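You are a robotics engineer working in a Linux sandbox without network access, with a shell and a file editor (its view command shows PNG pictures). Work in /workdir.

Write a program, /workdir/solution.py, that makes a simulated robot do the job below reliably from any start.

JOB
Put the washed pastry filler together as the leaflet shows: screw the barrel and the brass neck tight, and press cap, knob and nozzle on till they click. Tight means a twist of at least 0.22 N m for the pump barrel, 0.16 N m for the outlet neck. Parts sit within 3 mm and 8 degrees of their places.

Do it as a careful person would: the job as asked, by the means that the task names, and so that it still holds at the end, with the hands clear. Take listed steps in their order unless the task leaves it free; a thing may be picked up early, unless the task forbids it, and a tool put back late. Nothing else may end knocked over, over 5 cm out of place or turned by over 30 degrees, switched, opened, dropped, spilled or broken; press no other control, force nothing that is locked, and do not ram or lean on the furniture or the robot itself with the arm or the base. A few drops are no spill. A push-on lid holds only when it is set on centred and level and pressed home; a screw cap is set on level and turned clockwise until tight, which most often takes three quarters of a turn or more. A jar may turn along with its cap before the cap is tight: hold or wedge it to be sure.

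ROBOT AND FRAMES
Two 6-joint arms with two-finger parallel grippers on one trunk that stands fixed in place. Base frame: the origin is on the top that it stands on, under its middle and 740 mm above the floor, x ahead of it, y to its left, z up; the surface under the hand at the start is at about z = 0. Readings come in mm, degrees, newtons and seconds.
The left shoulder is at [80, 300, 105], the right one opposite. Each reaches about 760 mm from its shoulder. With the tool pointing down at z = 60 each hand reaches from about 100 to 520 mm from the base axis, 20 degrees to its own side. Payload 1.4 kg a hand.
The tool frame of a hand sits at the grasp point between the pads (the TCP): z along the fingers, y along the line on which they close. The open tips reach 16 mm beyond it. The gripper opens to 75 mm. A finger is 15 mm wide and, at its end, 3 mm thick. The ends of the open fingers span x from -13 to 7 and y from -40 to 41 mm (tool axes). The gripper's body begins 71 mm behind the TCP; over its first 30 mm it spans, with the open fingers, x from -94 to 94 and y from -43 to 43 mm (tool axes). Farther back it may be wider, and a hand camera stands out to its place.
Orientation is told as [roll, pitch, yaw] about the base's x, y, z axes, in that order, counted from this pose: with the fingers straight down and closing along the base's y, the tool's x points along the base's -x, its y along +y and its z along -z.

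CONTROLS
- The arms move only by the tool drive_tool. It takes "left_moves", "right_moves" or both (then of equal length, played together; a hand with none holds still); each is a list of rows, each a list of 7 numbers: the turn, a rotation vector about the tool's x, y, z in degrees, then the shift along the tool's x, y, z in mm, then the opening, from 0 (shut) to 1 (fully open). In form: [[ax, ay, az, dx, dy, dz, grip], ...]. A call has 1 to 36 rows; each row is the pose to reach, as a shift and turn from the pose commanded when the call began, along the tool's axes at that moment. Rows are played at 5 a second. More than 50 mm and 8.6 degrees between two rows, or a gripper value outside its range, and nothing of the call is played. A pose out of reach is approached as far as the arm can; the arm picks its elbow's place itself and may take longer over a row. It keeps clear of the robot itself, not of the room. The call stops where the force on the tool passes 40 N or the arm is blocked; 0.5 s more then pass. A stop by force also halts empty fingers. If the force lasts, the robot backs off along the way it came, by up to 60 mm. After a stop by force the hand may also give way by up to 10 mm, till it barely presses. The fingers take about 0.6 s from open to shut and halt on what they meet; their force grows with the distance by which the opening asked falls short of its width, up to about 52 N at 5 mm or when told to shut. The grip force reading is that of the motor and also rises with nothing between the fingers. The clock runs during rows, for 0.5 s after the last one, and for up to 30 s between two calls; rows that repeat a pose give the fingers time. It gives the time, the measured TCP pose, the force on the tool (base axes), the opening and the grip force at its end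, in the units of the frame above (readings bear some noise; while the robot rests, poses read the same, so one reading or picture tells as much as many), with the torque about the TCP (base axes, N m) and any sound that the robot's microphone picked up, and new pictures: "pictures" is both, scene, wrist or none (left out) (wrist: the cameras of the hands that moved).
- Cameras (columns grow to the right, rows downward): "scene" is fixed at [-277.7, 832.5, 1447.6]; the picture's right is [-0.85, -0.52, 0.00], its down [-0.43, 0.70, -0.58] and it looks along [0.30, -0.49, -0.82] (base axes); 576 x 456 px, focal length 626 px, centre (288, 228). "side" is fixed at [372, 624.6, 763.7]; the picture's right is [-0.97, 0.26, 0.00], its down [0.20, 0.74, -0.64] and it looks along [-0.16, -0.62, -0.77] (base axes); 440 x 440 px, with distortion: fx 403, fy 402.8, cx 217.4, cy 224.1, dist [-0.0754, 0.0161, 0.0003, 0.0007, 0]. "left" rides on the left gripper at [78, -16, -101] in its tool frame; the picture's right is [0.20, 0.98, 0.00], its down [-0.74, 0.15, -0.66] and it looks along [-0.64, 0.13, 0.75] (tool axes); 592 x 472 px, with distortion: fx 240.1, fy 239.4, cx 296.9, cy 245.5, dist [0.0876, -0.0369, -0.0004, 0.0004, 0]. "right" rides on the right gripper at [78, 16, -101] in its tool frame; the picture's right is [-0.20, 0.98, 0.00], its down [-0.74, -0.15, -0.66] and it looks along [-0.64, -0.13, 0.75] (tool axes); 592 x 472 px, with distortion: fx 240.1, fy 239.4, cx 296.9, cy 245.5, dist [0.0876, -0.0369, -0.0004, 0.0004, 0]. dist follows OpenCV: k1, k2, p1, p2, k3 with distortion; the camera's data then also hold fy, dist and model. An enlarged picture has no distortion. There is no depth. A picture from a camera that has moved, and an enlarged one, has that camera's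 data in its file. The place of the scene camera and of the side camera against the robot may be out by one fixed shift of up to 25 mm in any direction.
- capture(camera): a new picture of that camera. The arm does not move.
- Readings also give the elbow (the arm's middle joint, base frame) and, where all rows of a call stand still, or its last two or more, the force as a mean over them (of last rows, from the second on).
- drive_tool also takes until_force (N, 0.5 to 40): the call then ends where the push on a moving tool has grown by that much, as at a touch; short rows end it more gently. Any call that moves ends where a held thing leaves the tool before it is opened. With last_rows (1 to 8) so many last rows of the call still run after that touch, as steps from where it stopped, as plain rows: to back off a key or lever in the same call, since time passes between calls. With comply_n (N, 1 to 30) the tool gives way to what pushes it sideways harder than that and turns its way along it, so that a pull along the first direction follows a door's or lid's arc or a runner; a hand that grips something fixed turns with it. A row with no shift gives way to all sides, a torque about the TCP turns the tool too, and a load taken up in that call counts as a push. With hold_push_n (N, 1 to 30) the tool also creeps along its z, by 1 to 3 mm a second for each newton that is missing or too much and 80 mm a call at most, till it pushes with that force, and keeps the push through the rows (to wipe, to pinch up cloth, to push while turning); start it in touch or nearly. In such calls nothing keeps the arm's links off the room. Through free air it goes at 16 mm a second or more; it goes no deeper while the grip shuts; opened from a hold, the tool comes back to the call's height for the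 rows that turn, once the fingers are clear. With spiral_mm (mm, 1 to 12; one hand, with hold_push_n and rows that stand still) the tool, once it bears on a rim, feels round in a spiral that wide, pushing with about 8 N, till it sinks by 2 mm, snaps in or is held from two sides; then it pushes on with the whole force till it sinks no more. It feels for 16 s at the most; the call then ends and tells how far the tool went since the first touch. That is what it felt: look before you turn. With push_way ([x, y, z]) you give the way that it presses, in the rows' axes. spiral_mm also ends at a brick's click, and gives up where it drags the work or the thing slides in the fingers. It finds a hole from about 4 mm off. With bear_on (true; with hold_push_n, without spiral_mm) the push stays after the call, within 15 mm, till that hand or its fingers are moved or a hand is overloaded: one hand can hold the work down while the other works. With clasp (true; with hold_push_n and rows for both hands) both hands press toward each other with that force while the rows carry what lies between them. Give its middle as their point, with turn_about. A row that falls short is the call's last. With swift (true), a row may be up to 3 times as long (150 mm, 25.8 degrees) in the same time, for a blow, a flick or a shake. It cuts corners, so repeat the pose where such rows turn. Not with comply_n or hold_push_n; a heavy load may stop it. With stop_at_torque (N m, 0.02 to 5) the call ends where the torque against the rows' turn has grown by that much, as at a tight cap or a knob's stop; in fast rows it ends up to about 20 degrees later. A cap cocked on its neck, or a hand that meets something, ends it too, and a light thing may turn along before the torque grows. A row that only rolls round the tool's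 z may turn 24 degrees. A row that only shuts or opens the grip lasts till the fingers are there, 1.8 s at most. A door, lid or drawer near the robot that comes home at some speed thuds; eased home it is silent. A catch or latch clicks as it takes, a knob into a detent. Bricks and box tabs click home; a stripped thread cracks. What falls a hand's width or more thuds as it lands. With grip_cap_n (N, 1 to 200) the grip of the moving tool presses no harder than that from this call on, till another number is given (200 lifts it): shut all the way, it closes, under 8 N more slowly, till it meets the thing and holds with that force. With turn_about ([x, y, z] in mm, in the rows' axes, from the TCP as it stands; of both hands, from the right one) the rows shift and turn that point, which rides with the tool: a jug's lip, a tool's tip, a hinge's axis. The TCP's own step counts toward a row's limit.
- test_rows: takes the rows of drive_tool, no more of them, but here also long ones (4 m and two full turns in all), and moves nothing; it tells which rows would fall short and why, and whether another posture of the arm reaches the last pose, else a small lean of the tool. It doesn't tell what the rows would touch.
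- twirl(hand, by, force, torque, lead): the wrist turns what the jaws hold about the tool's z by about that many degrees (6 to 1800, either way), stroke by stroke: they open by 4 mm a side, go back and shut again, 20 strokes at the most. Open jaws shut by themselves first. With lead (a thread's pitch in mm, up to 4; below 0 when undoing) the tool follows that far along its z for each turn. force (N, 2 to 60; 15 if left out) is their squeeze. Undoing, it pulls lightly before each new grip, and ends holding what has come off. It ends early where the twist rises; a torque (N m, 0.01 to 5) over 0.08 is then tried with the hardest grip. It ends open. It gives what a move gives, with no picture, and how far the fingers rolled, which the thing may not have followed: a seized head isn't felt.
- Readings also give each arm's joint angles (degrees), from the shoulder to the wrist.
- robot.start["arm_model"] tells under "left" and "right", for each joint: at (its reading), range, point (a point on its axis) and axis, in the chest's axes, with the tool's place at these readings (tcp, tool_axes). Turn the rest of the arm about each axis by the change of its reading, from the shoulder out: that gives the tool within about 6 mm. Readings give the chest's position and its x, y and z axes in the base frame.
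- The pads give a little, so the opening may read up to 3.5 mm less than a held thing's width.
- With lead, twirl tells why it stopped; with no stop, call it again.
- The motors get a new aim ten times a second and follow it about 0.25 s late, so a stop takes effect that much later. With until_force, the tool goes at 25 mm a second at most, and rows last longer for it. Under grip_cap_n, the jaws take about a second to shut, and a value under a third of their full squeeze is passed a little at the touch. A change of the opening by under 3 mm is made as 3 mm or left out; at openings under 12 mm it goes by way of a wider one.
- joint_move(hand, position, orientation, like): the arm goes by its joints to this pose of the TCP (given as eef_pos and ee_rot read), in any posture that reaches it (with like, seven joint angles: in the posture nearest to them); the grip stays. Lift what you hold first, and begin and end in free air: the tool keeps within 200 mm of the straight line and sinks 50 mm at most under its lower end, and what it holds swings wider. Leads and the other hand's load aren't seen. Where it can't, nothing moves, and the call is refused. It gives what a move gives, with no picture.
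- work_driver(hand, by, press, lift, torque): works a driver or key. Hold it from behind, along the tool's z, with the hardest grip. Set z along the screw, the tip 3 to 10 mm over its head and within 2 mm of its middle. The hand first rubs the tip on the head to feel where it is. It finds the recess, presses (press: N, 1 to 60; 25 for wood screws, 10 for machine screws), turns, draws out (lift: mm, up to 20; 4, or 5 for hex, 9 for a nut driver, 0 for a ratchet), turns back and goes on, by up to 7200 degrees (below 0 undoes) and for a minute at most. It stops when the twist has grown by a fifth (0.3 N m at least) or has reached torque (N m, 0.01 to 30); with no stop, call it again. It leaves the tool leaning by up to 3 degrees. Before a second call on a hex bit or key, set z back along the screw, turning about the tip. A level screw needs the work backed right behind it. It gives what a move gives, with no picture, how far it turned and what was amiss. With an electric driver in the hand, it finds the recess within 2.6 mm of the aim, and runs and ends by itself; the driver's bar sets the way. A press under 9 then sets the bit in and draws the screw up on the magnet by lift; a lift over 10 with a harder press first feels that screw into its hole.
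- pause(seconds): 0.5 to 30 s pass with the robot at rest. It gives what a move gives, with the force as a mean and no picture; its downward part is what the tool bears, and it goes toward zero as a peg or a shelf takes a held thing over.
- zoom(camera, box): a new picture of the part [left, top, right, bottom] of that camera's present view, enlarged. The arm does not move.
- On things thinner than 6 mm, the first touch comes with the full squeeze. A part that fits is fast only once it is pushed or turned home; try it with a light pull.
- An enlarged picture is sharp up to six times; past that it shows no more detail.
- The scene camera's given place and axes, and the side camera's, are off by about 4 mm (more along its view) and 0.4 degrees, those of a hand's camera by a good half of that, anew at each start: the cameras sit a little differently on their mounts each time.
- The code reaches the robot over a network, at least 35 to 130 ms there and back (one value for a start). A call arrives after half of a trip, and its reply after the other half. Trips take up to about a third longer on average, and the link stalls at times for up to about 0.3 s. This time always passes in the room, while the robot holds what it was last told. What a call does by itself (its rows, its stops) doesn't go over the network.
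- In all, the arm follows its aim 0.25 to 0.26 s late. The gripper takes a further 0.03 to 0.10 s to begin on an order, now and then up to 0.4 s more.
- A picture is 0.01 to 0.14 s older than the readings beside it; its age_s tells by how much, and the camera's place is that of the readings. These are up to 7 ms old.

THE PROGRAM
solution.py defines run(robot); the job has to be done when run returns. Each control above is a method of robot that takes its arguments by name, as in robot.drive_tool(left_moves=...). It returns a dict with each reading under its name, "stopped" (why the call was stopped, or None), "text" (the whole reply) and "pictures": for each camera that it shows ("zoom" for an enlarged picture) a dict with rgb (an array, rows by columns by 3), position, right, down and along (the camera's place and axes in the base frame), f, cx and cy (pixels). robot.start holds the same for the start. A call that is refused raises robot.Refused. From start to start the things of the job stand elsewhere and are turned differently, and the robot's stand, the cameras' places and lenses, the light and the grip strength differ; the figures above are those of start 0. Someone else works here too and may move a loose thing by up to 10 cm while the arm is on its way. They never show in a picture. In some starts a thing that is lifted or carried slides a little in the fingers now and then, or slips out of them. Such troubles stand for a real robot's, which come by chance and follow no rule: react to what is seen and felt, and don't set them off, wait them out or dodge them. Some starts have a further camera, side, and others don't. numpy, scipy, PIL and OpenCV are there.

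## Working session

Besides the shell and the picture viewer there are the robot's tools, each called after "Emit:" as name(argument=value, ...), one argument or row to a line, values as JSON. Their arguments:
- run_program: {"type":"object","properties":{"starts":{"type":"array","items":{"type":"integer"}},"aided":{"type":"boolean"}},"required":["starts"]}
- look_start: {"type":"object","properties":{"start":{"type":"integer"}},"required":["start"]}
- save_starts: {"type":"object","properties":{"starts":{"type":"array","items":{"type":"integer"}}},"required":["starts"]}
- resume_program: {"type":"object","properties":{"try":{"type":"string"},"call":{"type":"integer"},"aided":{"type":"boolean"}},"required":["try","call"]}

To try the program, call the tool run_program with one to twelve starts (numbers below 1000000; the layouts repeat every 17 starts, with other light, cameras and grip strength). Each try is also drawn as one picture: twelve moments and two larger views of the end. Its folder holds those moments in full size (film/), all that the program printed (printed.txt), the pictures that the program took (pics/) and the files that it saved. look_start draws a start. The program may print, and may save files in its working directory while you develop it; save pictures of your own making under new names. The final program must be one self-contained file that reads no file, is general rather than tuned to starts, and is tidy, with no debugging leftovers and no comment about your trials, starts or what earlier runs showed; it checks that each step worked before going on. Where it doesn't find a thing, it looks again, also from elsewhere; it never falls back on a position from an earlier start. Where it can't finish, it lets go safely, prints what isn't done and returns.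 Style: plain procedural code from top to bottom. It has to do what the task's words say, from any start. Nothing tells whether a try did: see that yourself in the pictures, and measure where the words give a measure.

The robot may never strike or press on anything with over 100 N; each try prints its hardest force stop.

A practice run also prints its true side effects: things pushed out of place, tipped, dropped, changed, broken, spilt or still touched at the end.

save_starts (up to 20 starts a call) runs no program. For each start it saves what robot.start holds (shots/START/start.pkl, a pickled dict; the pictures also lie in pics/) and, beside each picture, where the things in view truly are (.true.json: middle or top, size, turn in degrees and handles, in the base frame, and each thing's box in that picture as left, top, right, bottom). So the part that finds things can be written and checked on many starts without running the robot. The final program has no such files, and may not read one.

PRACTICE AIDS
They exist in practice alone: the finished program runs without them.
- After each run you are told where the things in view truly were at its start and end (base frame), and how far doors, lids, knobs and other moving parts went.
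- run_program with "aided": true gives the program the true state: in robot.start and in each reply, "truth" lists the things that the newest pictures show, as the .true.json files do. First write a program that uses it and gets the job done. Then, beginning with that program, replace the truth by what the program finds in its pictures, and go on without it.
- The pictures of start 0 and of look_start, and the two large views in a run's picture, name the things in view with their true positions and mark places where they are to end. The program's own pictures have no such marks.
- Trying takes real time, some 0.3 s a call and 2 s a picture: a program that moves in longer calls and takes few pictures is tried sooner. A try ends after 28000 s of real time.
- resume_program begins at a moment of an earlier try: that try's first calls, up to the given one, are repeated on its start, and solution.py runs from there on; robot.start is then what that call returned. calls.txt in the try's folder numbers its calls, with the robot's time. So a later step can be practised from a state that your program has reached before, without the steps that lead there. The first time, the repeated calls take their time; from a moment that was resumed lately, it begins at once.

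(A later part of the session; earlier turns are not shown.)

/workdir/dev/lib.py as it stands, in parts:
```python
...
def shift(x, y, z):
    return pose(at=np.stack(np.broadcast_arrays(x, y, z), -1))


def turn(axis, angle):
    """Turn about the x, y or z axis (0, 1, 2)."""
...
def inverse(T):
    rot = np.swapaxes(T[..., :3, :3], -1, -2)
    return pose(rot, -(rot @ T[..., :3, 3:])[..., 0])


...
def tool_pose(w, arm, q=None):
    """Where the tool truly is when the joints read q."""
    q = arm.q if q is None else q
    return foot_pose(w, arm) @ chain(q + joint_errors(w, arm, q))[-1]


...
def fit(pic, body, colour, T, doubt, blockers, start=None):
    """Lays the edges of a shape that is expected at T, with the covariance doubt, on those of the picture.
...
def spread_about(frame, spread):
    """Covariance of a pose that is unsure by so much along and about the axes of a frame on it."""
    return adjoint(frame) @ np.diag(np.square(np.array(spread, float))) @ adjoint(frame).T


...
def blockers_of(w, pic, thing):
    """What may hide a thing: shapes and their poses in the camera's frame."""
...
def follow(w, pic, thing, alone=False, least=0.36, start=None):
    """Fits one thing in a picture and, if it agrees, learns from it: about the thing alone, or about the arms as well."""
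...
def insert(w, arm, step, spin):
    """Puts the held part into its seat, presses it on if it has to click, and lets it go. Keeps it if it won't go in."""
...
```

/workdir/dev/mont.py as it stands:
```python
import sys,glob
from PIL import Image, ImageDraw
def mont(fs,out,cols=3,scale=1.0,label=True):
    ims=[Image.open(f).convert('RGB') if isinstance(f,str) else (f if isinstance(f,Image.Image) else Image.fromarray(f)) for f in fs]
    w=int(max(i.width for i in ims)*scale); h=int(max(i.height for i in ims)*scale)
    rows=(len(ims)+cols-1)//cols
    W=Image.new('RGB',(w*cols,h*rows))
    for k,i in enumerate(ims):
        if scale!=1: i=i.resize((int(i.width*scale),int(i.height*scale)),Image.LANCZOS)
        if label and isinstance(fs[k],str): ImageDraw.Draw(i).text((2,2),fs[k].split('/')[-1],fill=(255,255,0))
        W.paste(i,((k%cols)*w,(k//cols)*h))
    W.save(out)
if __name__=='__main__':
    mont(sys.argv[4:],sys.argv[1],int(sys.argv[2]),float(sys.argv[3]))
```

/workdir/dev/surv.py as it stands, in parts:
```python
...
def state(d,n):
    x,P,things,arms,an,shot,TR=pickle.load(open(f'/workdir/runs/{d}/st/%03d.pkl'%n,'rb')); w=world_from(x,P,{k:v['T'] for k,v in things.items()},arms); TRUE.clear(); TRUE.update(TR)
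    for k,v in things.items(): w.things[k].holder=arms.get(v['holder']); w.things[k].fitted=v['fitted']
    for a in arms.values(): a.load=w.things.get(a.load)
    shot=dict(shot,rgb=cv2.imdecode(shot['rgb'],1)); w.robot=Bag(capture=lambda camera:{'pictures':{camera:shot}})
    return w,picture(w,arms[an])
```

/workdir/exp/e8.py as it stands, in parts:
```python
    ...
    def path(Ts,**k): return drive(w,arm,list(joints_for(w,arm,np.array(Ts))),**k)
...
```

```bash
cd /workdir; cat src/j_fit.py; cat dev/hooks.py; cat dev/replay.py; cat exp/tape.py
```

```text
# ---------------------------------------------------------------- fitting

# Degrees by which the joints yield to each N m.
GIVE = np.array([0.18, 0.14, 0.17, 1.4, 1.5, 6.0])
# The twist in N m that counts as tight: the 0.22 that is asked, and room for the joints' friction in the reading.
FIRM_TWIST = 0.6


def push(w, arm, tool, force):
    """Lets the pads, held up at a pose of the tool, push straight down with a force."""
    q = joints_for(w, arm, tool)
    frames = chain(q + joint_errors(w, arm, q))
    at, down = carry(frames[-1], 6 * UP), -force * foot_pose(w, arm)[2, :3]
    torques = [sign * np.cross(at - frame[:3, 3], down) @ frame[:3, axis] / 1000 for frame, (axis, sign) in zip(frames, JOINT_AXES)]
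    give = (GIVE + np.maximum(w.x[arm.slots][SAG], 0)) * torques
    return drive(w, arm, [np.clip(goal + give, LOW, HIGH) for goal in in_reach([q])], rest=2)


def press(w, arm, tool):
    """Pushes the gripped part down harder and harder until it clicks, and eases off."""
    clicks = w.clicks
    for force in (10, 18, 25, 32, 38):
        stopped = push(w, arm, tool, force)['stopped']
        log('  press', force, arm.force, miss(w, arm, tool))  #DEV
        if w.clicks > clicks or stopped or arm.force[2] > 30:
            break
    push(w, arm, tool, 0)


def bring(w, arm, step):
    """Carries the held part over its seat. Returns the spin at which it is to go in, or None."""
    thing = arm.load
    costs = seat_costs(w, arm, thing, step, inverse(thing.T)[None], np.array([arm.width]), FINE_SPINS, 2.5)[0]
    for i in np.argsort(costs)[:24:6]:
        if np.isfinite(costs[i]) and travel(w, arm, joints_for(w, arm, holding(w, arm, step, FINE_SPINS[i], approach(step)[0]))):
            return FINE_SPINS[i]
    return None


def holding(w, arm, step, spin, height):
    """The pose of the tool that puts the held part in line with its seat, with its lower end at this height."""
    return seat_pose(w, step, height) @ turn(2, spin) @ inverse(arm.load.T)


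def line_up(w, arm, step, spin, heights):
    """Brings the held part just over its seat by sight."""
    for height in heights:
        reach(w, arm, holding(w, arm, step, spin, height), 1.5, until_force=22)
        look_in_hand(w, arm, seat_pose(w, step, step.entry)[:3, 3])
        log('  over seat', unscrew(inverse(seat_pose(w, step, height) @ turn(2, spin)) @ place_of(w, arm.load)))  #DEV
        if height > heights[-1] and off_seat(w, arm.load, step) > 2:
            reach(w, arm, holding(w, arm, step, spin, height), 1.2, until_force=22)
    reach(w, arm, holding(w, arm, step, spin, step.entry + 2), 0.7)


def guide(w, arm, tool, offsets, **options):
    """Leads the tool through these offsets from a pose."""
    drive(w, arm, in_reach(joints_for(w, arm, pose(at=offsets) @ tool)), **options)


def past_rim(w, arm, step):
    """Looks whether the held part has passed the rim of its seat, allowing for the arm's bending."""
    loosen(w, arm, 0.45)
    look_in_hand(w, arm, seat_pose(w, step, step.entry)[:3, 3])
    depth = step.entry - place_of(w, arm.load)[2, 3]
    log('  depth', depth, arm.force, w.x[arm.slots][PLAY])  #DEV
    loosen(w, arm, 0)
    return depth > 2.7


def feel_in(w, arm, step, spin):
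    """Lowers the held part past the rim of its seat; if it catches, pushes it, then circles on the rim. Says whether it went in."""
    rim, down = holding(w, arm, step, spin, step.entry), np.outer(np.linspace(0, -7, 5), UP)
    guide(w, arm, rim, down)
    if past_rim(w, arm, step):
        return True
    push(w, arm, shift(0, 0, -3) @ rim, 9)
    if past_rim(w, arm, step):
        return True
    circles = [(r * np.cos(1.05 * i), r * np.sin(1.05 * i), -2.3) for i, r in enumerate(np.r_[0, np.linspace(1, 4, 20), 2, 0])]
    guide(w, arm, rim, np.r_[circles, down[2:]])
    return past_rim(w, arm, step)


def take_as_seated(w, thing, step, spin=0):
    """Believes a part to be in its seat."""
    height = step.release if step.finish == 'screw' and not thing.fast else step.home
    spread = [1.5, 1.5, 3, 10, 10, 5] if step.finish == 'sweep' else [0.5, 0.5, 2.5, 1, 1, 5]
    put(w, thing, inverse(w.base.T) @ seat_pose(w, step, height) @ turn(2, spin), spread, fitted=True)


def enter(w, arm, step, spin):
    """Lines the held part up and lowers it into its seat, in a few goes, unless it has slid to the fingertips. Says whether it went in."""
    for heights, doubt in ((approach(step), 0.25), (approach(step)[-1:], 0.5)) * 2:
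        shake(w, arm, doubt)
        line_up(w, arm, step, spin, heights)
        checkpoint(w, step, 'held %d' % spin)  #DEV
        if inverse(arm.load.T)[2, 3] > arm.pinch + 18 or w.base_missed > 1:
            break
        if step.release >= step.entry or feel_in(w, arm, step, spin):
            way = np.r_[np.arange(0, step.entry - 8 - step.release, 4)[:0:-1], 0]
            guide(w, arm, holding(w, arm, step, spin, step.release), np.outer(way, UP), until_force=16)
            log('  down', place_of(w, arm.load)[2, 3], arm.force)  #DEV
            if place_of(w, arm.load)[2, 3] < step.release + 14:
                return True
    return False


def insert(w, arm, step, spin):
    """Puts the held part into its seat, presses it on if it has to click, and lets it go. Keeps it if it won't go in."""
    thing, clicks, stages = arm.load, w.clicks, [step]
    if step.name == 'cap':
        # It has to find the rod first, and then the rim of the barrel.
        stages = [Bag(**vars(step) | {'release': 136}), Bag(**vars(step) | {'on': 'barrel', 'entry': 113.5})]
    if not all(enter(w, arm, stage, spin) for stage in stages):
        slide(w, arm, holding(w, arm, step, spin, approach(step)[0]))
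        return
    if step.finish == 'press' and w.clicks == clicks:
        press(w, arm, holding(w, arm, stages[-1], spin, step.release))
    let_go(w, arm, 10, max(25, thing.body.high[2] + 18 - inverse(thing.T)[2, 3]))
    take_as_seated(w, thing, step, spin)
    thing.fast = step.finish == 'press' and w.clicks > clicks


def plan_stroke(w, thing, T):
    """The arm and the grip with which a part at T is best turned, and the length of a stroke."""
    kept, thing.T, best = thing.T, None, (np.inf, None)
    for arm in w.arms.values():
        grips = grips_of(arm, thing)
        ok = grips.final & (np.abs(grips.lean) < 40)
        G, width = grips.G[ok], grips.width[ok]
        turning = grip_costs(w, arm, T, G, width + 12, 0)
        costs = grip_costs(w, arm, T, G, width + 12, 40) + (grips.cost + 0.2 * np.abs(grips.lean))[ok, None]
        for count in range(1, 11):
            worst = np.max([np.roll(turning, k, -1) for k in range(count + 1)], 0) + costs + 70 / count
            g, s = np.unravel_index(worst.argmin(), worst.shape)
            best = min(best, (worst[g, s], Bag(arm=arm, G=turn(2, SPINS[s]) @ G[g], width=width[g], stroke=15 * count)), key=lambda pair: pair[0])
    thing.T = kept
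    return best[1]


def tighten(w, plan, seat):
    """Turns the part between the open fingers clockwise, stroke by stroke. Says whether it came to bear a firm twist."""
    arm, snug, tight = plan.arm, False, False

    def postures(angles, height):
        return in_reach(joints_for(w, arm, shift(0, 0, height) @ seat @ turn(2, -angles) @ plan.G))

    for _ in range(2200 // plan.stroke):
        set_fingers(w, arm, 0)
        if not holds(arm, plan.width):
            set_fingers(w, arm, plan.width + 12)
            break
        angles = np.arange(5, min(plan.stroke, 45) + 1, 5) if snug else np.arange(7.5, plan.stroke + 1, 7.5)
        if snug:
            tight, snug = any(drive(w, arm, [q])[arm.name + '_ft_torque'][2] > FIRM_TWIST for q in postures(angles, -1.5)), False
        else:
            snug = bool(drive(w, arm, postures(angles, -1.5), stop_at_torque=0.1)['stopped'])
        log('  turn', snug, tight, arm.gap, arm.force, np.array(DEV.last[arm.name + '_ft_torque']), arm.aim - arm.q)  #DEV
        set_fingers(w, arm, plan.width + 12)
        done = angles[np.argmin([length(q - arm.q) for q in postures(angles, 0)] or 0)]
        drive(w, arm, postures(np.r_[np.arange(done, 0, -7.5), 0], 0))
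        settle(arm)
        if tight:
            break
    return tight


def sweep_rim(w, plan, seat):
    """Closes the fingertips just over the rim from several sides, which tips in a ring that has caught on it."""
    for angle in np.linspace(0, min(plan.stroke, 135), 4):
        for height in (6, 0):
            reach(w, plan.arm, shift(0, 0, height) @ seat @ turn(2, -angle) @ plan.G, 1.2, 2, until_force=22)
        set_fingers(w, plan.arm, plan.width - 5, 8)
        open_fingers(w, plan.arm, plan.width + 12)
        slide(w, plan.arm, shift(0, 0, 6) @ tool_pose(w, plan.arm))


def make_fast(w, thing, step):
    """Comes from above to a part that is in its seat, and screws, presses or sweeps it home."""
    level = step.entry if step.finish == 'sweep' else step.home
    plan = plan_stroke(w, thing, seat_pose(w, step, level))
    if not plan:
        return
    arm = plan.arm
    log('stroke', arm.name, angle_between(-plan.G[:3, 2], UP), plan.stroke, plan.G[:3, 3])  #DEV
    take_turn(w, arm)
    set_fingers(w, arm, plan.width + 12)
    if not travel(w, arm, joints_for(w, arm, seat_pose(w, step, level + 40) @ plan.G)):
        return
    for heights in ((40, 20), (0,)):
        seen(w, look(w, arm, middle_of(w, thing), 70), thing)
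        there = all(reach(w, arm, seat_pose(w, step, level + height) @ plan.G, 0.9 + height / 20, until_force=22) for height in heights)
    checkpoint(w, step, 'fast')  #DEV
    seat, thing.fast = seat_pose(w, step, level), there
    if there and step.finish == 'screw':
        thing.fast = tighten(w, plan, seat)
    elif there and step.finish == 'sweep':
        sweep_rim(w, plan, seat)
    elif there:
        set_fingers(w, arm, 0, step.squeeze)
        press(w, arm, seat @ plan.G)
        set_fingers(w, arm, plan.width + 12)
    slide(w, arm, shift(0, 0, 40) @ tool_pose(w, arm))
    take_as_seated(w, thing, step)


def ball_shows(w, pic, step):
    """Whether a ball covers the dark bore in the middle of a valve seat."""
    points = grid_round((step.x, 0), 22, 1, 8).reshape(-1, 3)
    radius = length(points[:, :2] - (step.x, 0))
    light = sample(pic.lab, project(pic.lens, carry(inverse(pic.pose) @ w.base.T, points))[0])[:, 0]
    log('  ball', light[radius < 3].mean() / np.median(light[(radius > 5.5) & (radius < 8)]), pic.marks)  #DEV
    return light[radius < 3].mean() > 0.9 * np.median(light[(radius > 5.5) & (radius < 8)])


def off_seat(w, thing, step):
    """How far the lower end of a part is from the axis of its seat."""
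    return length((place_of(w, thing) - seat_pose(w, step, 0))[:2, 3])


def askew(w, step):
    """Poses in which a part may have caught on its way into its seat."""
    leans = [np.eye(4), *(turn(2, np.arange(0, 360, 60)) @ turn(1, 15))]
    return [seat_pose(w, step, height) @ lean for height in np.arange(step.entry + 2, step.home, -10) for lean in leans]


def stands_in_seat(w, thing, step):
    """Whether a part is upright in its seat, though perhaps not yet home."""
    T = place_of(w, thing)
    return off_seat(w, thing, step) < 4 and angle_between(T[:3, 2], UP) < 7 and T[2, 3] < min(step.entry - 1, step.home + 12)


def shows_in_seat(w, thing, step):
    """Looks from up to three sides whether a part is in its seat."""
    point = middle_of(w, thing)
    for slant in {'ball': (0, 5, 10), 'gasket': (28, 20, 35)}.get(thing.kind, (40, 25, 55)):
        for pic in close_looks(w, point, 170, 70, [slant]):
            if thing.kind == 'ball':
                if not w.base_missed and ball_shows(w, pic, step):
                    return True
            elif seen(w, pic, thing, 0.45 if thing.kind == 'gasket' else 0.27) and stands_in_seat(w, thing, step):
                log('  true', place_of(w, thing)[2, 3], TRUE.get(thing.kind), TRUE.get(thing.kind, {}).get('foot_top_z'))  #DEV
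                return True
    return False


def is_home(w, thing, step):
    """Checks a part that was put into its seat. If it isn't in there, it counts as loose again."""
    if shows_in_seat(w, thing, step):
        height = place_of(w, thing)[2, 3]
    elif step.finish == 'sweep' and not thing.fast:
        take_as_seated(w, thing, step)
        return False
    else:
        log('LOOSE')  #DEV
        kept = at_rest(w, thing.body, np.eye(4), middle_of(w, thing)) if thing.kind == 'ball' else place_of(w, thing)
        put(w, thing, kept, [0] * 6)
        if thing.kind == 'ball' or not examine(w, thing, askew(w, step)):
            thing.T, thing.fast = kept, False
            return False
        if not stands_in_seat(w, thing, step):
            thing.fast = False
            return False
        height = thing.T[2, 3]
        take_as_seated(w, thing, step)
    # A gasket that lies flat in its hole can only be on the floor of it.
    return step.finish == 'sweep' or height < step.home + 3.2 and (thing.fast or step.finish == 'set')


# ---------------------------------------------------------------- the job

def fetch(w, thing, step):
    """Takes a loose part and fits it, or sets it down where it can be taken with a better grip."""
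    plan, lay = plan_grip(w, thing, step), thing.T
    if plan and pick(w, thing, plan, step):
        arm = plan.arm
        spin = bring(w, arm, step) if plan.direct else None
        if spin is not None:
            insert(w, arm, step, spin)
        if arm.load and (spin is not None or not set_down(w, arm, plan.rests)):
            put_back(w, arm, lay)


def do_step(w, step):
    """Fits one part and checks it, and tries again where something goes amiss. Says whether it is home."""
    thing = w.things[step.name]
    for _ in range(10):
        checkpoint(w, step)  #DEV
        if w.base_missed > 1:
            find_base_again(w)
        try:
            if thing.fitted:
                make_fast(w, thing, step)
            elif not inspect(w, thing):
                return False
            elif stands_in_seat(w, thing, step) or step.finish == 'sweep' and off_seat(w, thing, step) < 6:
                take_as_seated(w, thing, step)
            else:
                fetch(w, thing, step)
        except Slipped:
            print(f'The {thing.kind} slipped out of the fingers; looking for it.')
            log('SLIPPED')  #DEV
            if off_seat(w, thing, step) < 20:
                take_as_seated(w, thing, step)
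        if thing.fitted and is_home(w, thing, step):
            return True
    return False


def stand_clear(w):
    """Lets go of what is still held and parks both arms."""
    for arm in w.arms.values():
        if arm.load:
            lower(w, arm, tool_pose(w, arm))
    for arm in w.arms.values():
        take_turn(w, arm)


def run(robot):
    robot = Spy(robot)  #DEV
    w, todo = new_world(robot), list(STEPS)
    try:
        if find_fixtures(w):
            survey(w)
            while todo and do_step(w, todo[0]):
                log('DONE', todo[0].name)  #DEV
                todo.pop(0)
    except robot.Refused as refusal:
        print('A move was refused:', refusal)
    stand_clear(w)
    log('END', len(todo))  #DEV
    print('Not fitted: ' + ', '.join(step.name for step in todo) if todo else 'The pastry filler is assembled.')
import pickle, time, os, sys
np.set_printoptions(precision=2,suppress=True,linewidth=200)
cv2.setNumThreads(1)
def short(n): return n if 'board' in n else n.split()[-1]
def truth_poses(truth):
    """name -> candidate poses from a truth list"""
    out={}; nb=0
    for t in truth:
        n=short(t['name']); c=np.array(t['centre'],float)
        if n=='ball': n=('ball','ball 2')[nb]; nb+=1
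        if n in ('base','hopper board','pump board','leaflet'): out[n]=[shift(c[0],c[1],0)@turn(2,t['yaw'])]; continue
        b=SHAPES[n.rstrip(' 2')]
        if t['tilt']<3 or t['tilt']>177 or 'ball' in n: out[n]=[pose(at=c)@turn(2,t['yaw'])@turn(0,0 if 'ball' in n else t['tilt'])@pose(at=-b.middle)]
        else: out[n]=[pose(at=c)@turn(2,a)@turn(1,t['tilt'])@turn(2,s)@pose(at=-b.middle) for a in range(0,360,20) for s in ((0,60,120) if n=='cage' else (0,))]
    return out
def overlay(w,pic,k=1,fingers=True):
    im=cv2.resize((255*(pic.rgb8/255)**.8).astype(np.uint8),None,fx=k,fy=k,interpolation=cv2.INTER_CUBIC); items=blockers_of(w,pic,None); n=10 if pic.q is pic.arm.q else 5
    for i,(b,T) in enumerate(items):
        if i>=n or (i%5<2 and fingers):
            e=visible_edges(pic,b,T,items[:i]+items[i+1:])
            for (u,v),c in zip(e.pixels*k,e.contour): im[int(v),int(u):int(u)+2]=(0,255,0) if c else (255,0,255)
    return im
T00=time.time(); TRUE={}; DEV=Bag(fits=[],n=0,pics=[],w=None)
def fmt(x):
    if isinstance(x,(float,np.floating)): return '%.2f'%x
    if isinstance(x,np.ndarray): return '['+' '.join('%.1f'%v if np.abs(x).max()>.95 else '%.2f'%v for v in x.ravel())+']'
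    if isinstance(x,(tuple,list)): return '('+' '.join(map(fmt,x))+')'
    if isinstance(x,dict) and 'centre' in x: return '%s yaw %d tilt %d'%(np.array(x['centre']).astype(int),x['yaw'],x['tilt'])
    return str(x)
def log(*a):
    with open('log.txt','a') as f: print('[%d|%.0f]'%(DEV.n,time.time()-T00),*map(fmt,a),file=f)
def note_truth(tr):
    if not tr: return
    balls=[t for t in tr if 'ball' in t['name']]
    for t in tr:
        if 'ball' not in t['name']: TRUE[short(t['name'])]=t
    if len(balls)==2: TRUE['ball'],TRUE['ball 2']=balls
    DEV.balls=balls
TAPE=[False]
def tape(k,a,r):
    if TAPE[0]:
        r=dict(r,pictures={n:dict(p,rgb=cv2.imencode('.png',p['rgb'])[1]) for n,p in (r.get('pictures') or {}).items()})
        with open('tape.pkl','ab') as f: pickle.dump((k,a,r),f)
class Spy:
    def __init__(s,r): s.r=r; s.start=r.start; s.Refused=r.Refused; note_truth(r.start.get('truth')); tape('start',{},r.start)
    def __getattr__(s,k):
        def f(**a):
            r=getattr(s.r,k)(**a); DEV.n+=1; tape(k,a,r); note_truth(r.get('truth')); DEV.last=r
            if 'left_joint angles' in r: open('q.txt','a').write('%d %s %s\n'%(DEV.n,k,' '.join(str(v) for h in HANDS for v in r[h+'_joint angles']+r[h+'_force'])))
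            if r.get('stopped'): log('STOP',k,r['stopped'][:110])
            if r.get('heard'): log('HEARD',r['heard'])
            return r
        return f
def true_error(w,t):
    c=[TRUE[k] for k in TRUE if k.rstrip(' 2')==t.kind]+(getattr(DEV,'balls',[]) if t.kind=='ball' else [])
    if not c or t.T is None: return None
    c=min(c,key=lambda x:length(middle_of(w,t)-x['centre'])); B=truth_poses([TRUE['base']])['base'][0]
    e=carry(inverse(w.base.T),middle_of(w,t))-carry(inverse(B),c['centre'])
    return '%s tilt %.0f/%d'%(np.round(e,1),angle_between(place_of(w,t)[:3,2],UP),c['tilt'])
def dump(w,pics,name='survey'):
    pics=[Bag(**{k:v for k,v in vars(p).items() if k not in('lab','tint','rgb8','arm','chroma')},arm=p.arm.name,cast=np.median((np.log(p.rgb8/255+.02)[...,::2]-np.log(p.rgb8/255+.02)[...,1:2]-p.chroma)[::20,::20].reshape(-1,2),0),png=cv2.imencode('.png',p.rgb8)[1]) for p in pics]
    things={n:t.T for n,t in w.things.items()}; arms={n:Bag(**vars(a)) for n,a in w.arms.items()}
    pickle.dump((w.x,w.P,things,arms,pics,dict(TRUE)),open(name+'.pkl','wb'))
def snap(w,pic,tag):
    os.makedirs('ov',exist_ok=True); cv2.imwrite('ov/%03d_%s.jpg'%(DEV.n,tag.replace(' ','_')),overlay(w,pic)[...,::-1],[cv2.IMWRITE_JPEG_QUALITY,92])
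def keep_state(w,arm,shot):
    if not isinstance(w.robot,Spy): return
    os.makedirs('st',exist_ok=True)
    things={n:dict(T=t.T,holder=t.holder and t.holder.name,fitted=t.fitted) for n,t in w.things.items()}
    arms={n:Bag(**dict(vars(a),load=a.load and a.load.name)) for n,a in w.arms.items()}
    pickle.dump((w.x,w.P,things,arms,arm.name,dict(shot,rgb=cv2.imencode('.png',shot['rgb'])[1]),dict(TRUE)),open('st/%03d.pkl'%DEV.n,'wb'))
def pack(w):
    things={n:dict(T=t.T,holder=t.holder and t.holder.name,fitted=t.fitted,fast=t.fast) for n,t in w.things.items()}
    arms={n:Bag(**dict(vars(a),load=a.load and a.load.name)) for n,a in w.arms.items()}
    return (w.x,w.P,things,arms,dict(TRUE))
def checkpoint(w,step,tag=''):
    os.makedirs('cp',exist_ok=True); pickle.dump(pack(w),open('cp/%04d.pkl'%DEV.n,'wb')); log('== CP',DEV.n,step.name,tag)
def restore(robot,path):
    x,P,things,arms,TR=pickle.load(open(path,'rb'))[:5]; TRUE.update(TR if isinstance(TR,dict) else {})
    w=Bag(base_missed=0,clicks=0,robot=robot and Spy(robot),arms=arms,things={},x=x,P=P); DEV.n=int(os.path.basename(path)[:-4])
    for i,name in enumerate(NAMES):
        kind=name.rstrip(' 2'); v=things[name]
        w.things[name]=Bag(name=name,kind=kind,body=SHAPES[kind],colour=LOOKS[kind][0],slots=np.arange(6)+72+6*i,T=v['T'],holder=arms.get(v['holder']),fitted=v['fitted'],fast=v.get('fast',False),tried=[],not_at=[],seen_from=[])
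    for a in arms.values(): a.load=w.things.get(a.load); a.lead=getattr(a,'lead',a.aim-a.q)
    w.base=w.things['base']; return w
"""replay.py RUN [file]: plays a run's tape through a program and reports the first call that differs."""
import sys,pickle,cv2,numpy as np,importlib.util,os,time
cv2.setNumThreads(1)
f=open('/workdir/runs/%s/tape.pkl'%sys.argv[1],'rb')
def nxt():
    k,a,r=pickle.load(f); r['pictures']={n:dict(p,rgb=cv2.imdecode(p['rgb'],1)) for n,p in r['pictures'].items()}; return k,a,r
class Differs(BaseException): pass
class R:
    Refused=type('Refused',(Exception,),{}); start=nxt()[2]; n=0; worst=0
    def __getattr__(s,k):
        def g(**a):
            k0,a0,r=nxt(); R.n+=1
            if k!=k0 or a.keys()!=a0.keys(): raise Differs((R.n,k,k0,list(a),list(a0)))
            for key in a:
                if isinstance(a[key],str): d=0 if a[key]==a0[key] else 9
                else: d=np.abs(np.subtract(a[key],a0[key])).max() if np.shape(a[key])==np.shape(a0[key]) else 9
                R.worst=max(R.worst,d)
                if d>0.05: raise Differs((R.n,k,key,d,np.shape(a[key]),np.shape(a0[key])))
            return r
        return g
spec=importlib.util.spec_from_file_location('sol',sys.argv[2] if len(sys.argv)>2 else '/workdir/solution.py'); m=importlib.util.module_from_spec(spec); spec.loader.exec_module(m)
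os.makedirs('/tmp/rp',exist_ok=True); os.chdir('/tmp/rp'); t=time.time()
try: m.run(R()); print(sys.argv[1],'same',R.n,'calls, worst',R.worst,'%.0f s'%(time.time()-t))
except Differs as e: print(sys.argv[1],'DIFFERS',e,'worst',R.worst)
TAPE[0]=True
```

```bash
cd /workdir; cp -r src src_bak8; ls runs | tail -30; cat dev/lg.sh; dev/lg.sh 036_start96 130 240 | cut -c1-220 | head -90
```

```text
031_start69
031_start70
031_start72
031_start74
031_start78
031_start79
031_start80
031_start81
031_start82
032_start69
033_start70
034_start70
035_start83
035_start84
035_start86
035_start87
035_start88
035_start89
035_start90
035_start92
036_start83
036_start84
036_start87
036_start93
036_start94
036_start95
036_start96
036_start97
036_start98
036_start99
#!/bin/bash
# lg.sh RUN FROM TO [all]
awk -F'[][|]' -v a=$2 -v b=$3 '$2>=a && $2<=b' /workdir/runs/$1/log.txt | if [ -z "$4" ]; then grep -v "  reach\|slid?"; else cat; fi | sed 's/|[0-9]*\]/]/; s/  */ /g' | cut -c1-150
[131] see ball 2 (0.66 0.76 0.19 [-0.08 -0.01 0.37 -0.02 -0.09 -0.01]) 2 [-1.4 -0.8 1.6] tilt 0/5
[131] over seat [-0.9 -0.4 -2.4 0.1 0.2 -0.3]
[132] == CP 132 ball 2 held 39
[133] down 53.66 [1.3 -2.1 -0.3]
[138] ball 1.80 2
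[138] DONE ball 2
[138] == CP 138 cage 
[143] inspect cage [299.7 443.9 9.7] 0.69 [-1.9 1. -1.8] tilt 104/103
[143] plan cage left lean -114 G [-9.6 0.0 3.6] first 16.92 last inf onward 51.50 48
[146] see cage (0.60 1 1.47 [-0.3 -1.5 1.2 -0.2 0.9 0.3]) 0 [-2.4 1.7 -1.2] tilt 104/103
[151] see cage (0.53 1 0.59 [0.25 -0.28 0.11 -0.49 -0.13 -0.41]) 0 [-2.5 1.6 -1.2] tilt 104/103
[155] close cage [-0.0 0.4 1.3 -0.2 -0.1 -0.0]
[156] gap 21.40 24.00
[158] see cage (0.57 0.82 0.44 [0.0 0.5 -0.2 -0.4 -0.3 -1.0]) 0 [-1.7 2.6 -0.8] tilt 104/103
[158] set down [190.0 42.8 14.1] 0 52.47
[161] see cage (0.49 0.81 2.36 [-0.1 0.6 -0.3 2.3 0.8 -0.3]) 2 [ 0.6 -0.5 0.6] tilt 100/100
[165] == CP 165 cage 
[169] inspect cage [190.0 20.0 10.9] 0.74 [ 0.8 1. -0. ] tilt 104/103
[169] plan cage right lean 58 G [12.6 0.0 41.1] first 22.19 last 19.24 onward 19.24 0
[173] see cage (0.67 1 1.10 [-0.1 1.8 -0.0 1.7 1.2 0.9]) 2 [ 0.6 0.1 -0.5] tilt 102/103
[179] see cage (0.67 1 0.41 [-0.14 -0.12 -0.22 -0.26 -0.17 0.23]) 2 [ 0.6 0.1 -0.6] tilt 103/103
[186] close cage [1.7 2.3 -0.7 -0.5 0.2 0.2]
[187] gap 12.90 13
[189] see cage (0.34 0.45 2.29 [-0.5 -0.4 -0.9 -3.3 -0.1 -0.8]) 2 [ 4. -1.8 -0.2] tilt 101/99
[193] see cage (0.30 0.45 0.40 [-0.01 0.20 0.12 -0.36 -0.07 -0.21]) 2 [ 0.6 -0.6 4.5] tilt 1/1
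[193] over seat [1.2 0.6 -0.6 -0.9 0.1 -0.2]
[195] see cage (0.26 0.45 0.31 [0.06 0.11 0.41 -0.09 0.07 -0.00]) 2 [ 0.8 -0.8 4.2] tilt 1/1
[195] see cage (0.30 0.51 0.34 [0.0 -1.1 0.6 -4.1 -0.4 -0.6]) 2 [ 0.8 -1.4 4.7] tilt 5/1
[195] over seat [0.6 -2.5 2.7 -5.0 -0.5 -0.7]
[199] == CP 199 cage held 165
[201] see cage (0.32 0.50 1.88 [-0.1 0.4 -1.6 1.3 0.0 -0.9]) 2 [ 0.4 -0.4 3.4] tilt 1/1
[201] depth -3.28 [-2.4 -6.8 8.0] [0.12 -0.11 -0.12 -0.01 0.49 0.00]
[203] see cage (0.33 0.50 0.39 [0.06 -0.10 -0.54 0.21 -0.04 -0.57]) 2 [ 0.2 -0.8 2.6] tilt 2/0
[203] depth -2.53 [-0.4 1.7 12.9] [0.15 -0.09 -0.21 -0.18 0.58 -0.03]
[205] see cage (0.33 0.50 0.15 [0.01 -0.19 -0.13 -0.03 -0.04 -0.36]) 2 [ 0.9 -0.3 2.6] tilt 1/2
[205] depth -2.55 [-0.4 -0.1 7.8] [0.14 -0.03 -0.19 0.07 0.38 -0.02]
[210] see cage (0.32 0.51 0.07 [-0.03 -0.03 -0.15 0.05 0.01 -0.22]) 2 [ 0.2 -0.5 2.3] tilt 0/2
[210] over seat [1.5 2.1 -1.8 0.4 -0.3 0.1]
[214] == CP 214 cage held 165
[216] see cage (0.35 0.45 0.14 [-0.06 0.02 -0.16 0.09 0.21 -0.21]) 2 [ 0.2 -0.6 2.2] tilt 1/1
[216] depth -1.06 [-2.2 1.0 5.4] [0.10 -0.14 0.02 0.18 0.11 0.06]
[217] SLIPPED
[220] base? 0.04
[220] see cage (0.01 0.49 0.08 [-0.17 -0.36 -0.50 -0.07 0.05 -0.78]) 0 [-627.8 36.9 -219.9] tilt 0/91
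[222] base? 0.03
[222] see cage (0.01 0.59 0.06 [0.14 -0.19 0.13 -0.04 -0.00 -0.06]) 1 [-626.8 37.2 -219.9] tilt 0/91
[224] base? 0.10
[224] see cage (0.04 0.37 0.15 [-0.15 0.44 0.83 0.00 0.03 -0.19]) 0 [-626.8 37.2 -219.9] tilt 0/91
[224] LOOSE
[226] base? 0.04
[228] base? 0.05
[228] inspect cage [355.6 93.3 44.0] 0 None
[228] == CP 228 cage 
[230] pin left base 0.67
[230] base again [396.8 -22.1 0.0] [-0.3 -1.0 0.0] [383 -25 25] yaw -107 tilt 0
[234] inspect cage [355.6 93.3 44.0] 0 None
```

```bash
cd /workdir; dev/lg.sh 036_start95 235 400 | cut -c1-220 | head -70; ls runs/036_start95
```

```text
[236] == CP 236 gasket held 129
[237] down 51.77 [-2.3 0.8 -0.9]
[241] see gasket (0.80 0.63 0.00 [-0.01 -0.00 0.01 -0.00 0.01 0.00]) 2 [-0.3 -0.1 -0.2] tilt 1/0
[241] true 34.22 [345 102 37] yaw -50 tilt 0 (34.00 39.00)
[241] DONE gasket
[241] == CP 241 barrel 
[246] ribs 3.08
[246] inspect barrel [404.4 -100.2 48.2] 0.56 [ 0.6 0.7 -1.8] tilt 0/0
[246] plan barrel right lean -30 G [-2.4 0.0 52.1] first 6.89 last 9.58 onward 9.58 0
[249] see barrel (0.55 1 0.40 [-0.12 0.55 -0.57 -0.19 0.22 0.02]) 1 [-0. 0.7 -0.9] tilt 1/0
[252] see barrel (0.57 0.99 0.26 [0.14 0.18 0.03 -0.02 0.02 0.01]) 1 [-0.1 0.7 -0.9] tilt 0/0
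[255] close barrel [0.35 0.34 0.05 -0.29 0.12 -0.17]
[256] gap 39.70 40
[258] see barrel (0.55 1 0.71 [0.2 -0.4 1.3 -0.5 0.5 0.1]) 2 [-0.3 1.5 -0.5] tilt 2/1
[259] STOP drive_tool stopped in row 5 (right hand): the held thing left the tool; the commanded pose is now the measured one
[259] SLIPPED
[259] == CP 259 barrel 
[263] inspect barrel [403.0 -86.5 49.5] 0 None
[277] search barrel 0 170 6 [ 731 -182 19] yaw -180 tilt 90
[303] search barrel 140 400 12 [ 731 -182 19] yaw -180 tilt 90
[307] inspect barrel [334.2 -498.4 21.6] 0 None
[311] inspect barrel [334.2 -498.4 21.6] 0 None
[315] inspect barrel [334.2 -498.4 21.6] 0 None
[333] search barrel 370 2000 8 [ 731 -182 19] yaw -180 tilt 90
[338] inspect barrel [-100.3 598.3 22.1] 0 None
[342] inspect barrel [-101.5 597.4 20.2] 0 None
[346] inspect barrel [-101.5 597.4 20.2] 0 None
[371] search barrel 0 400 12 [ 731 -182 19] yaw -180 tilt 90
[375] inspect barrel [485.4 -514.1 23.9] 0 None
[379] inspect barrel [485.4 -514.1 23.9] 0 None
[383] inspect barrel [485.4 -514.1 23.9] 0 None
[384] END 9
calls.txt
cp
film
film.png
log.txt
ov
pics
printed.txt
q.txt
search277.pkl
search303.pkl
search333.pkl
search371.pkl
solution.py
st
survey.pkl
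tape.pkl
```

```bash
cd /workdir; ls runs/036_start96/ov | sed -n 25,60p | tr '\n' ' '; cd runs/036_start96; python3 ../../dev/mont.py /tmp/m.png 3 0.8 ov/189_cage.jpg ov/193_cage.jpg ov/195_cage.jpg ov/201_cage.jpg ov/205_cage.jpg ov/216_cage.jpg; sed -n 186,222p calls.txt | cut -c1-200
```

```text
189_cage.jpg 193_cage.jpg 195_cage.jpg 201_cage.jpg 203_cage.jpg 205_cage.jpg 210_cage.jpg 216_cage.jpg 220_cage.jpg 222_cage.jpg 224_cage.jpg 228_cage_i0.jpg 228_cage_i1.jpg 234_cage_i0.jpg 234_cage_i1.jpg 303_cage_i0.jpg 303_cage_i1.jpg 186 325.5 s drive_tool
187 326.9 s drive_tool
188 328.6 s drive_tool
189 328.7 s zoom
190 333.9 s drive_tool
191 334.8 s drive_tool
192 335.8 s drive_tool
193 335.8 s zoom
194 337.6 s drive_tool
195 337.7 s zoom
196 339.1 s drive_tool
197 340.1 s drive_tool
198 341.0 s drive_tool
199 342.0 s drive_tool
200 343.7 s drive_tool
201 343.8 s zoom
202 345.3 s drive_tool
203 345.3 s zoom
204 351.7 s drive_tool
205 351.7 s zoom
206 353.4 s drive_tool
207 354.4 s drive_tool
208 355.3 s drive_tool
209 356.3 s drive_tool
210 356.3 s zoom
211 357.6 s drive_tool
212 358.6 s drive_tool
213 359.5 s drive_tool
214 360.5 s drive_tool
215 362.2 s drive_tool
216 362.3 s zoom
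217 363.8 s drive_tool
218 371.0 s drive_tool
219 375.0 s drive_tool
220 375.1 s zoom
221 377.4 s drive_tool
222 377.4 s zoom
```

View /tmp/m.png

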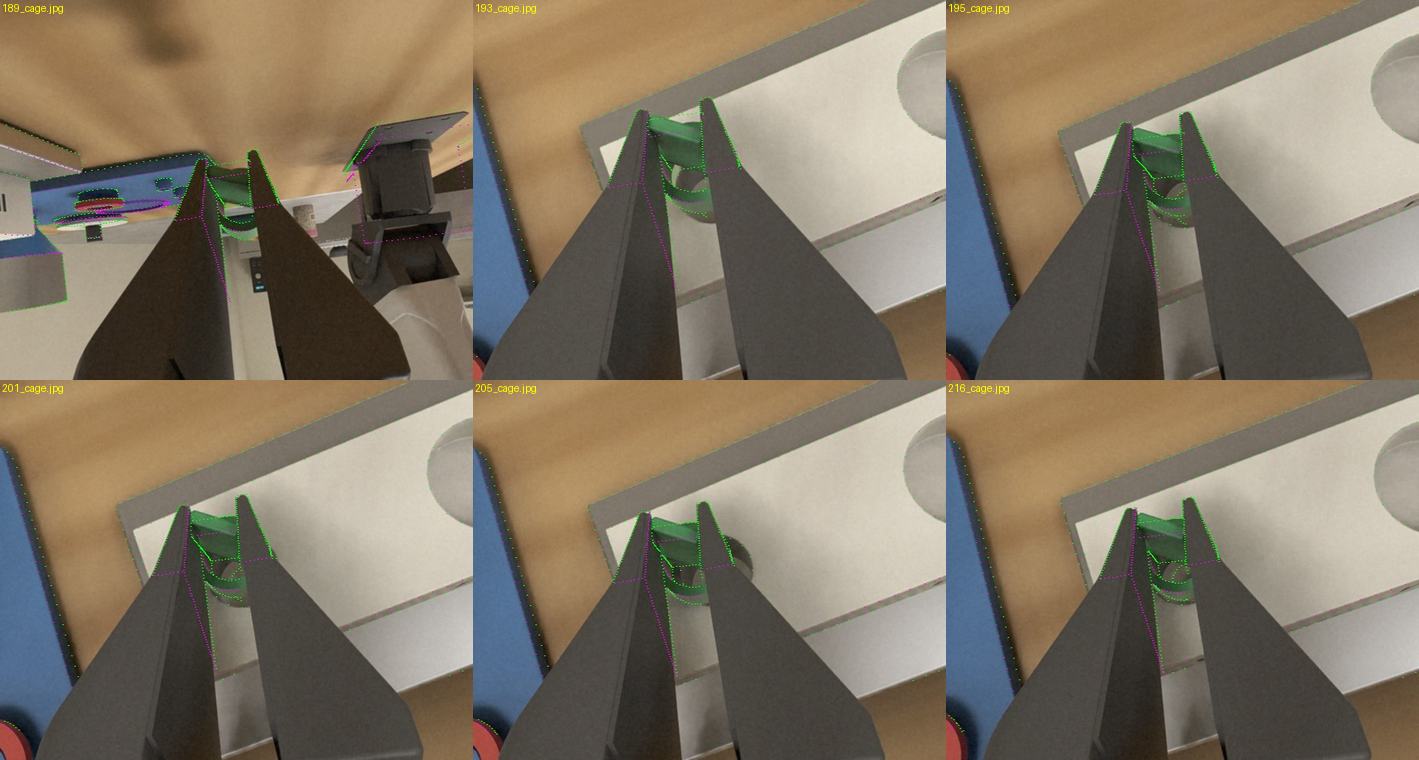

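```bash
cd /workdir; cat dev/surv.py dev/sub.py dev/res.sh exp/r.py; cat > /tmp/a1.py <<'E'
import sys; sys.path.insert(0,'/workdir/dev')
from surv import *
for n in (189,193,195,201):
    w,pic=state('036_start96',n)[:2]
    t=w.things['cage']; follow(w,pic,w.base)
    tool=tool_pose(w,t.holder); bl=blockers_of(w,pic,t); out=[]
    for spin in (-40,-25,-12,0,12,25,40,90):
        T=t.T@turn(2,spin)
        doubt = spread_about(inverse(T) @ shift(0, 0, 8), [2.5, 0.7, 2.5, 1.5, 5, 1.5])
        f=fit(pic,t.body,t.colour,inverse(pic.pose)@tool@T,doubt,bl)
        out.append('%d: %.2f/%.2f %s'%(spin,f.match,f.share,np.round(f.step,1)))
    print(n,*out,sep='\n  ')
E
export OMP_NUM_THREADS=1 OPENBLAS_NUM_THREADS=1; python3 /tmp/a1.py
```

```text
from lib import *
from mont import mont
import glob
def world_from(x,P,things,arms):
    w=Bag(base_missed=0,robot=None,arms=arms,things={},x=x,P=P)
    for i,name in enumerate(NAMES):
        kind=name.rstrip(' 2'); w.things[name]=Bag(name=name,kind=kind,body=SHAPES[kind],colour=LOOKS[kind][0],slots=np.arange(6)+72+6*i,T=things.get(name),holder=None,fitted=False,tried=[],not_at=[],seen_from=[],fast=False)
    w.base=w.things['base']; w.things['stand'].T=np.eye(4)
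    n=72+6*len(NAMES); w.x=np.r_[x,np.zeros(n-len(x))]; w.P=np.pad(P,(0,n-len(P))); return w
def survey_of(d,name='survey'):
    x,P,things,arms,pics,TR=pickle.load(open(f'/workdir/runs/{d}/{name}.pkl','rb')); w=world_from(x,P,things,arms); TRUE.clear(); TRUE.update(TR)
    for p in pics:
        p.rgb=cv2.imdecode(p.png,1).astype(np.float32)/255; p.lab=cv2.cvtColor(p.rgb,cv2.COLOR_RGB2Lab); p.colour=None; p.rgb8=cv2.imdecode(p.png,1); l=np.log(p.rgb+.02); p.chroma=(l[...,::2]-l[...,1:2]-getattr(p,'cast',0)).astype(np.float16); p.arm=arms[p.arm]; p.q=p.q.copy()
    w.pics=pics; return w
def state(d,n):
    x,P,things,arms,an,shot,TR=pickle.load(open(f'/workdir/runs/{d}/st/%03d.pkl'%n,'rb')); w=world_from(x,P,{k:v['T'] for k,v in things.items()},arms); TRUE.clear(); TRUE.update(TR)
    for k,v in things.items(): w.things[k].holder=arms.get(v['holder']); w.things[k].fitted=v['fitted']
    for a in arms.values(): a.load=w.things.get(a.load)
    shot=dict(shot,rgb=cv2.imdecode(shot['rgb'],1)); w.robot=Bag(capture=lambda camera:{'pictures':{camera:shot}})
    return w,picture(w,arms[an])
def sub(p,*pairs):
    p='/workdir/'+p; s=open(p).read()
    for a,b in pairs:
        assert a in s,(p,a); s=s.replace(a,b)
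    open(p,'w').write(s)
#!/bin/bash
# res.sh RUN CALL FIRST LAST [main]
cd /workdir; (echo "RUN,CALL,FIRST,LAST='$1',$2,$3,$4"; cat ${5:-exp/r.py}) > /tmp/main.py; python3 build.py /tmp/main.py
def run(robot):
    w=restore(robot,'/workdir/runs/%s/cp/%04d.pkl'%(RUN,CALL))
    for step in STEPS[FIRST:LAST]:
        if not do_step(w,step): print('failed',step.name); break
    checkpoint(w,step,'end')
189
  -40: 0.30/0.54 [-0.1 -0.4  0.2 -3.2 -2.5  0.1]
  -25: 0.41/0.49 [-0.3 -0.3  1.4 -4.3 -1.4  0.6]
  -12: 0.49/0.44 [ 0.2 -1.  -1.8 -4.8 -1.8 -1.3]
  0: 0.38/0.49 [-0.6 -0.2 -2.3 -1.8 -0.  -0.3]
  12: 0.34/0.55 [-0.7  0.4 -1.6 -0.8  0.5 -0.2]
  25: 0.36/0.56 [-0.3 -0.5 -0.8 -3.7  0.7 -0.2]
  40: 0.31/0.56 [-0.4  0.2  1.1 -2.8  2.7 -0.1]
  90: 0.24/0.71 [-0.1  0.4  1.2  0.3  4.1  0.2]
193
  -40: 0.32/0.53 [ 0.2 -0.1 -1.1 -1.  -0.9 -0.1]
  -25: 0.43/0.46 [ 0.2 -0.2 -1.4 -1.5 -0.6  0.2]
  -12: 0.40/0.45 [ 0.2 -0.3 -1.1 -1.9 -0.5 -0.1]
  0: 0.34/0.50 [ 0.  -0.7 -1.5 -3.1 -0.4 -0.3]
  12: 0.29/0.54 [ 0.1  0.3 -0.2  0.1 -0.6  0. ]
  25: 0.28/0.56 [ 0.1  0.  -0.1 -1.   0.  -0.1]
  40: 0.26/0.61 [ 0.1  0.  -0.1 -0.8 -0.1 -0.3]
  90: 0.21/0.71 [ 0.2  0.2  1.2  0.8  1.1 -0.1]
195
  -40: 0.32/0.54 [ 0.1 -0.4 -1.2 -1.  -0.4  0.1]
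  -25: 0.41/0.47 [ 0.1 -0.4 -1.6 -1.3 -0.1  0.1]
  -12: 0.39/0.46 [-0.1 -0.5 -1.4 -1.6  0.1 -0.3]
  0: 0.32/0.51 [-0.1 -0.9 -1.8 -2.8  0.1 -0.1]
  12: 0.25/0.55 [-0.  -0.1 -0.1 -0.8 -0.  -0. ]
  25: 0.24/0.56 [-0.  -0.1 -0.3 -0.6  0.  -0.1]
  40: 0.22/0.61 [ 0.2  0.5  0.6  0.9 -0.4  0.1]
  90: 0.19/0.69 [-0.1  0.1 -0.5  0.1  0.3 -0.2]
201
  -40: 0.31/0.57 [-0.5  0.5 -1.6  1.7  2.2  0.3]
  -25: 0.41/0.47 [-0.3  0.6 -1.9  2.   1.6  0. ]
  -12: 0.37/0.45 [-0.1  0.5 -1.7  2.2  0.9 -0.1]
  0: 0.32/0.50 [-0.   0.4 -2.   1.4 -0.2 -0.4]
  12: 0.28/0.55 [ 0.2  0.1 -1.8  0.5 -0.9 -0.2]
  25: 0.28/0.59 [-0.3 -0.9  0.1 -2.7  1.8  0.1]
  40: 0.23/0.61 [ 0.5  0.6 -0.8  1.7 -1.8  0. ]
  90: 0.20/0.72 [ 0.6  0.  -1.3  0.6 -2.4  0.3]
```

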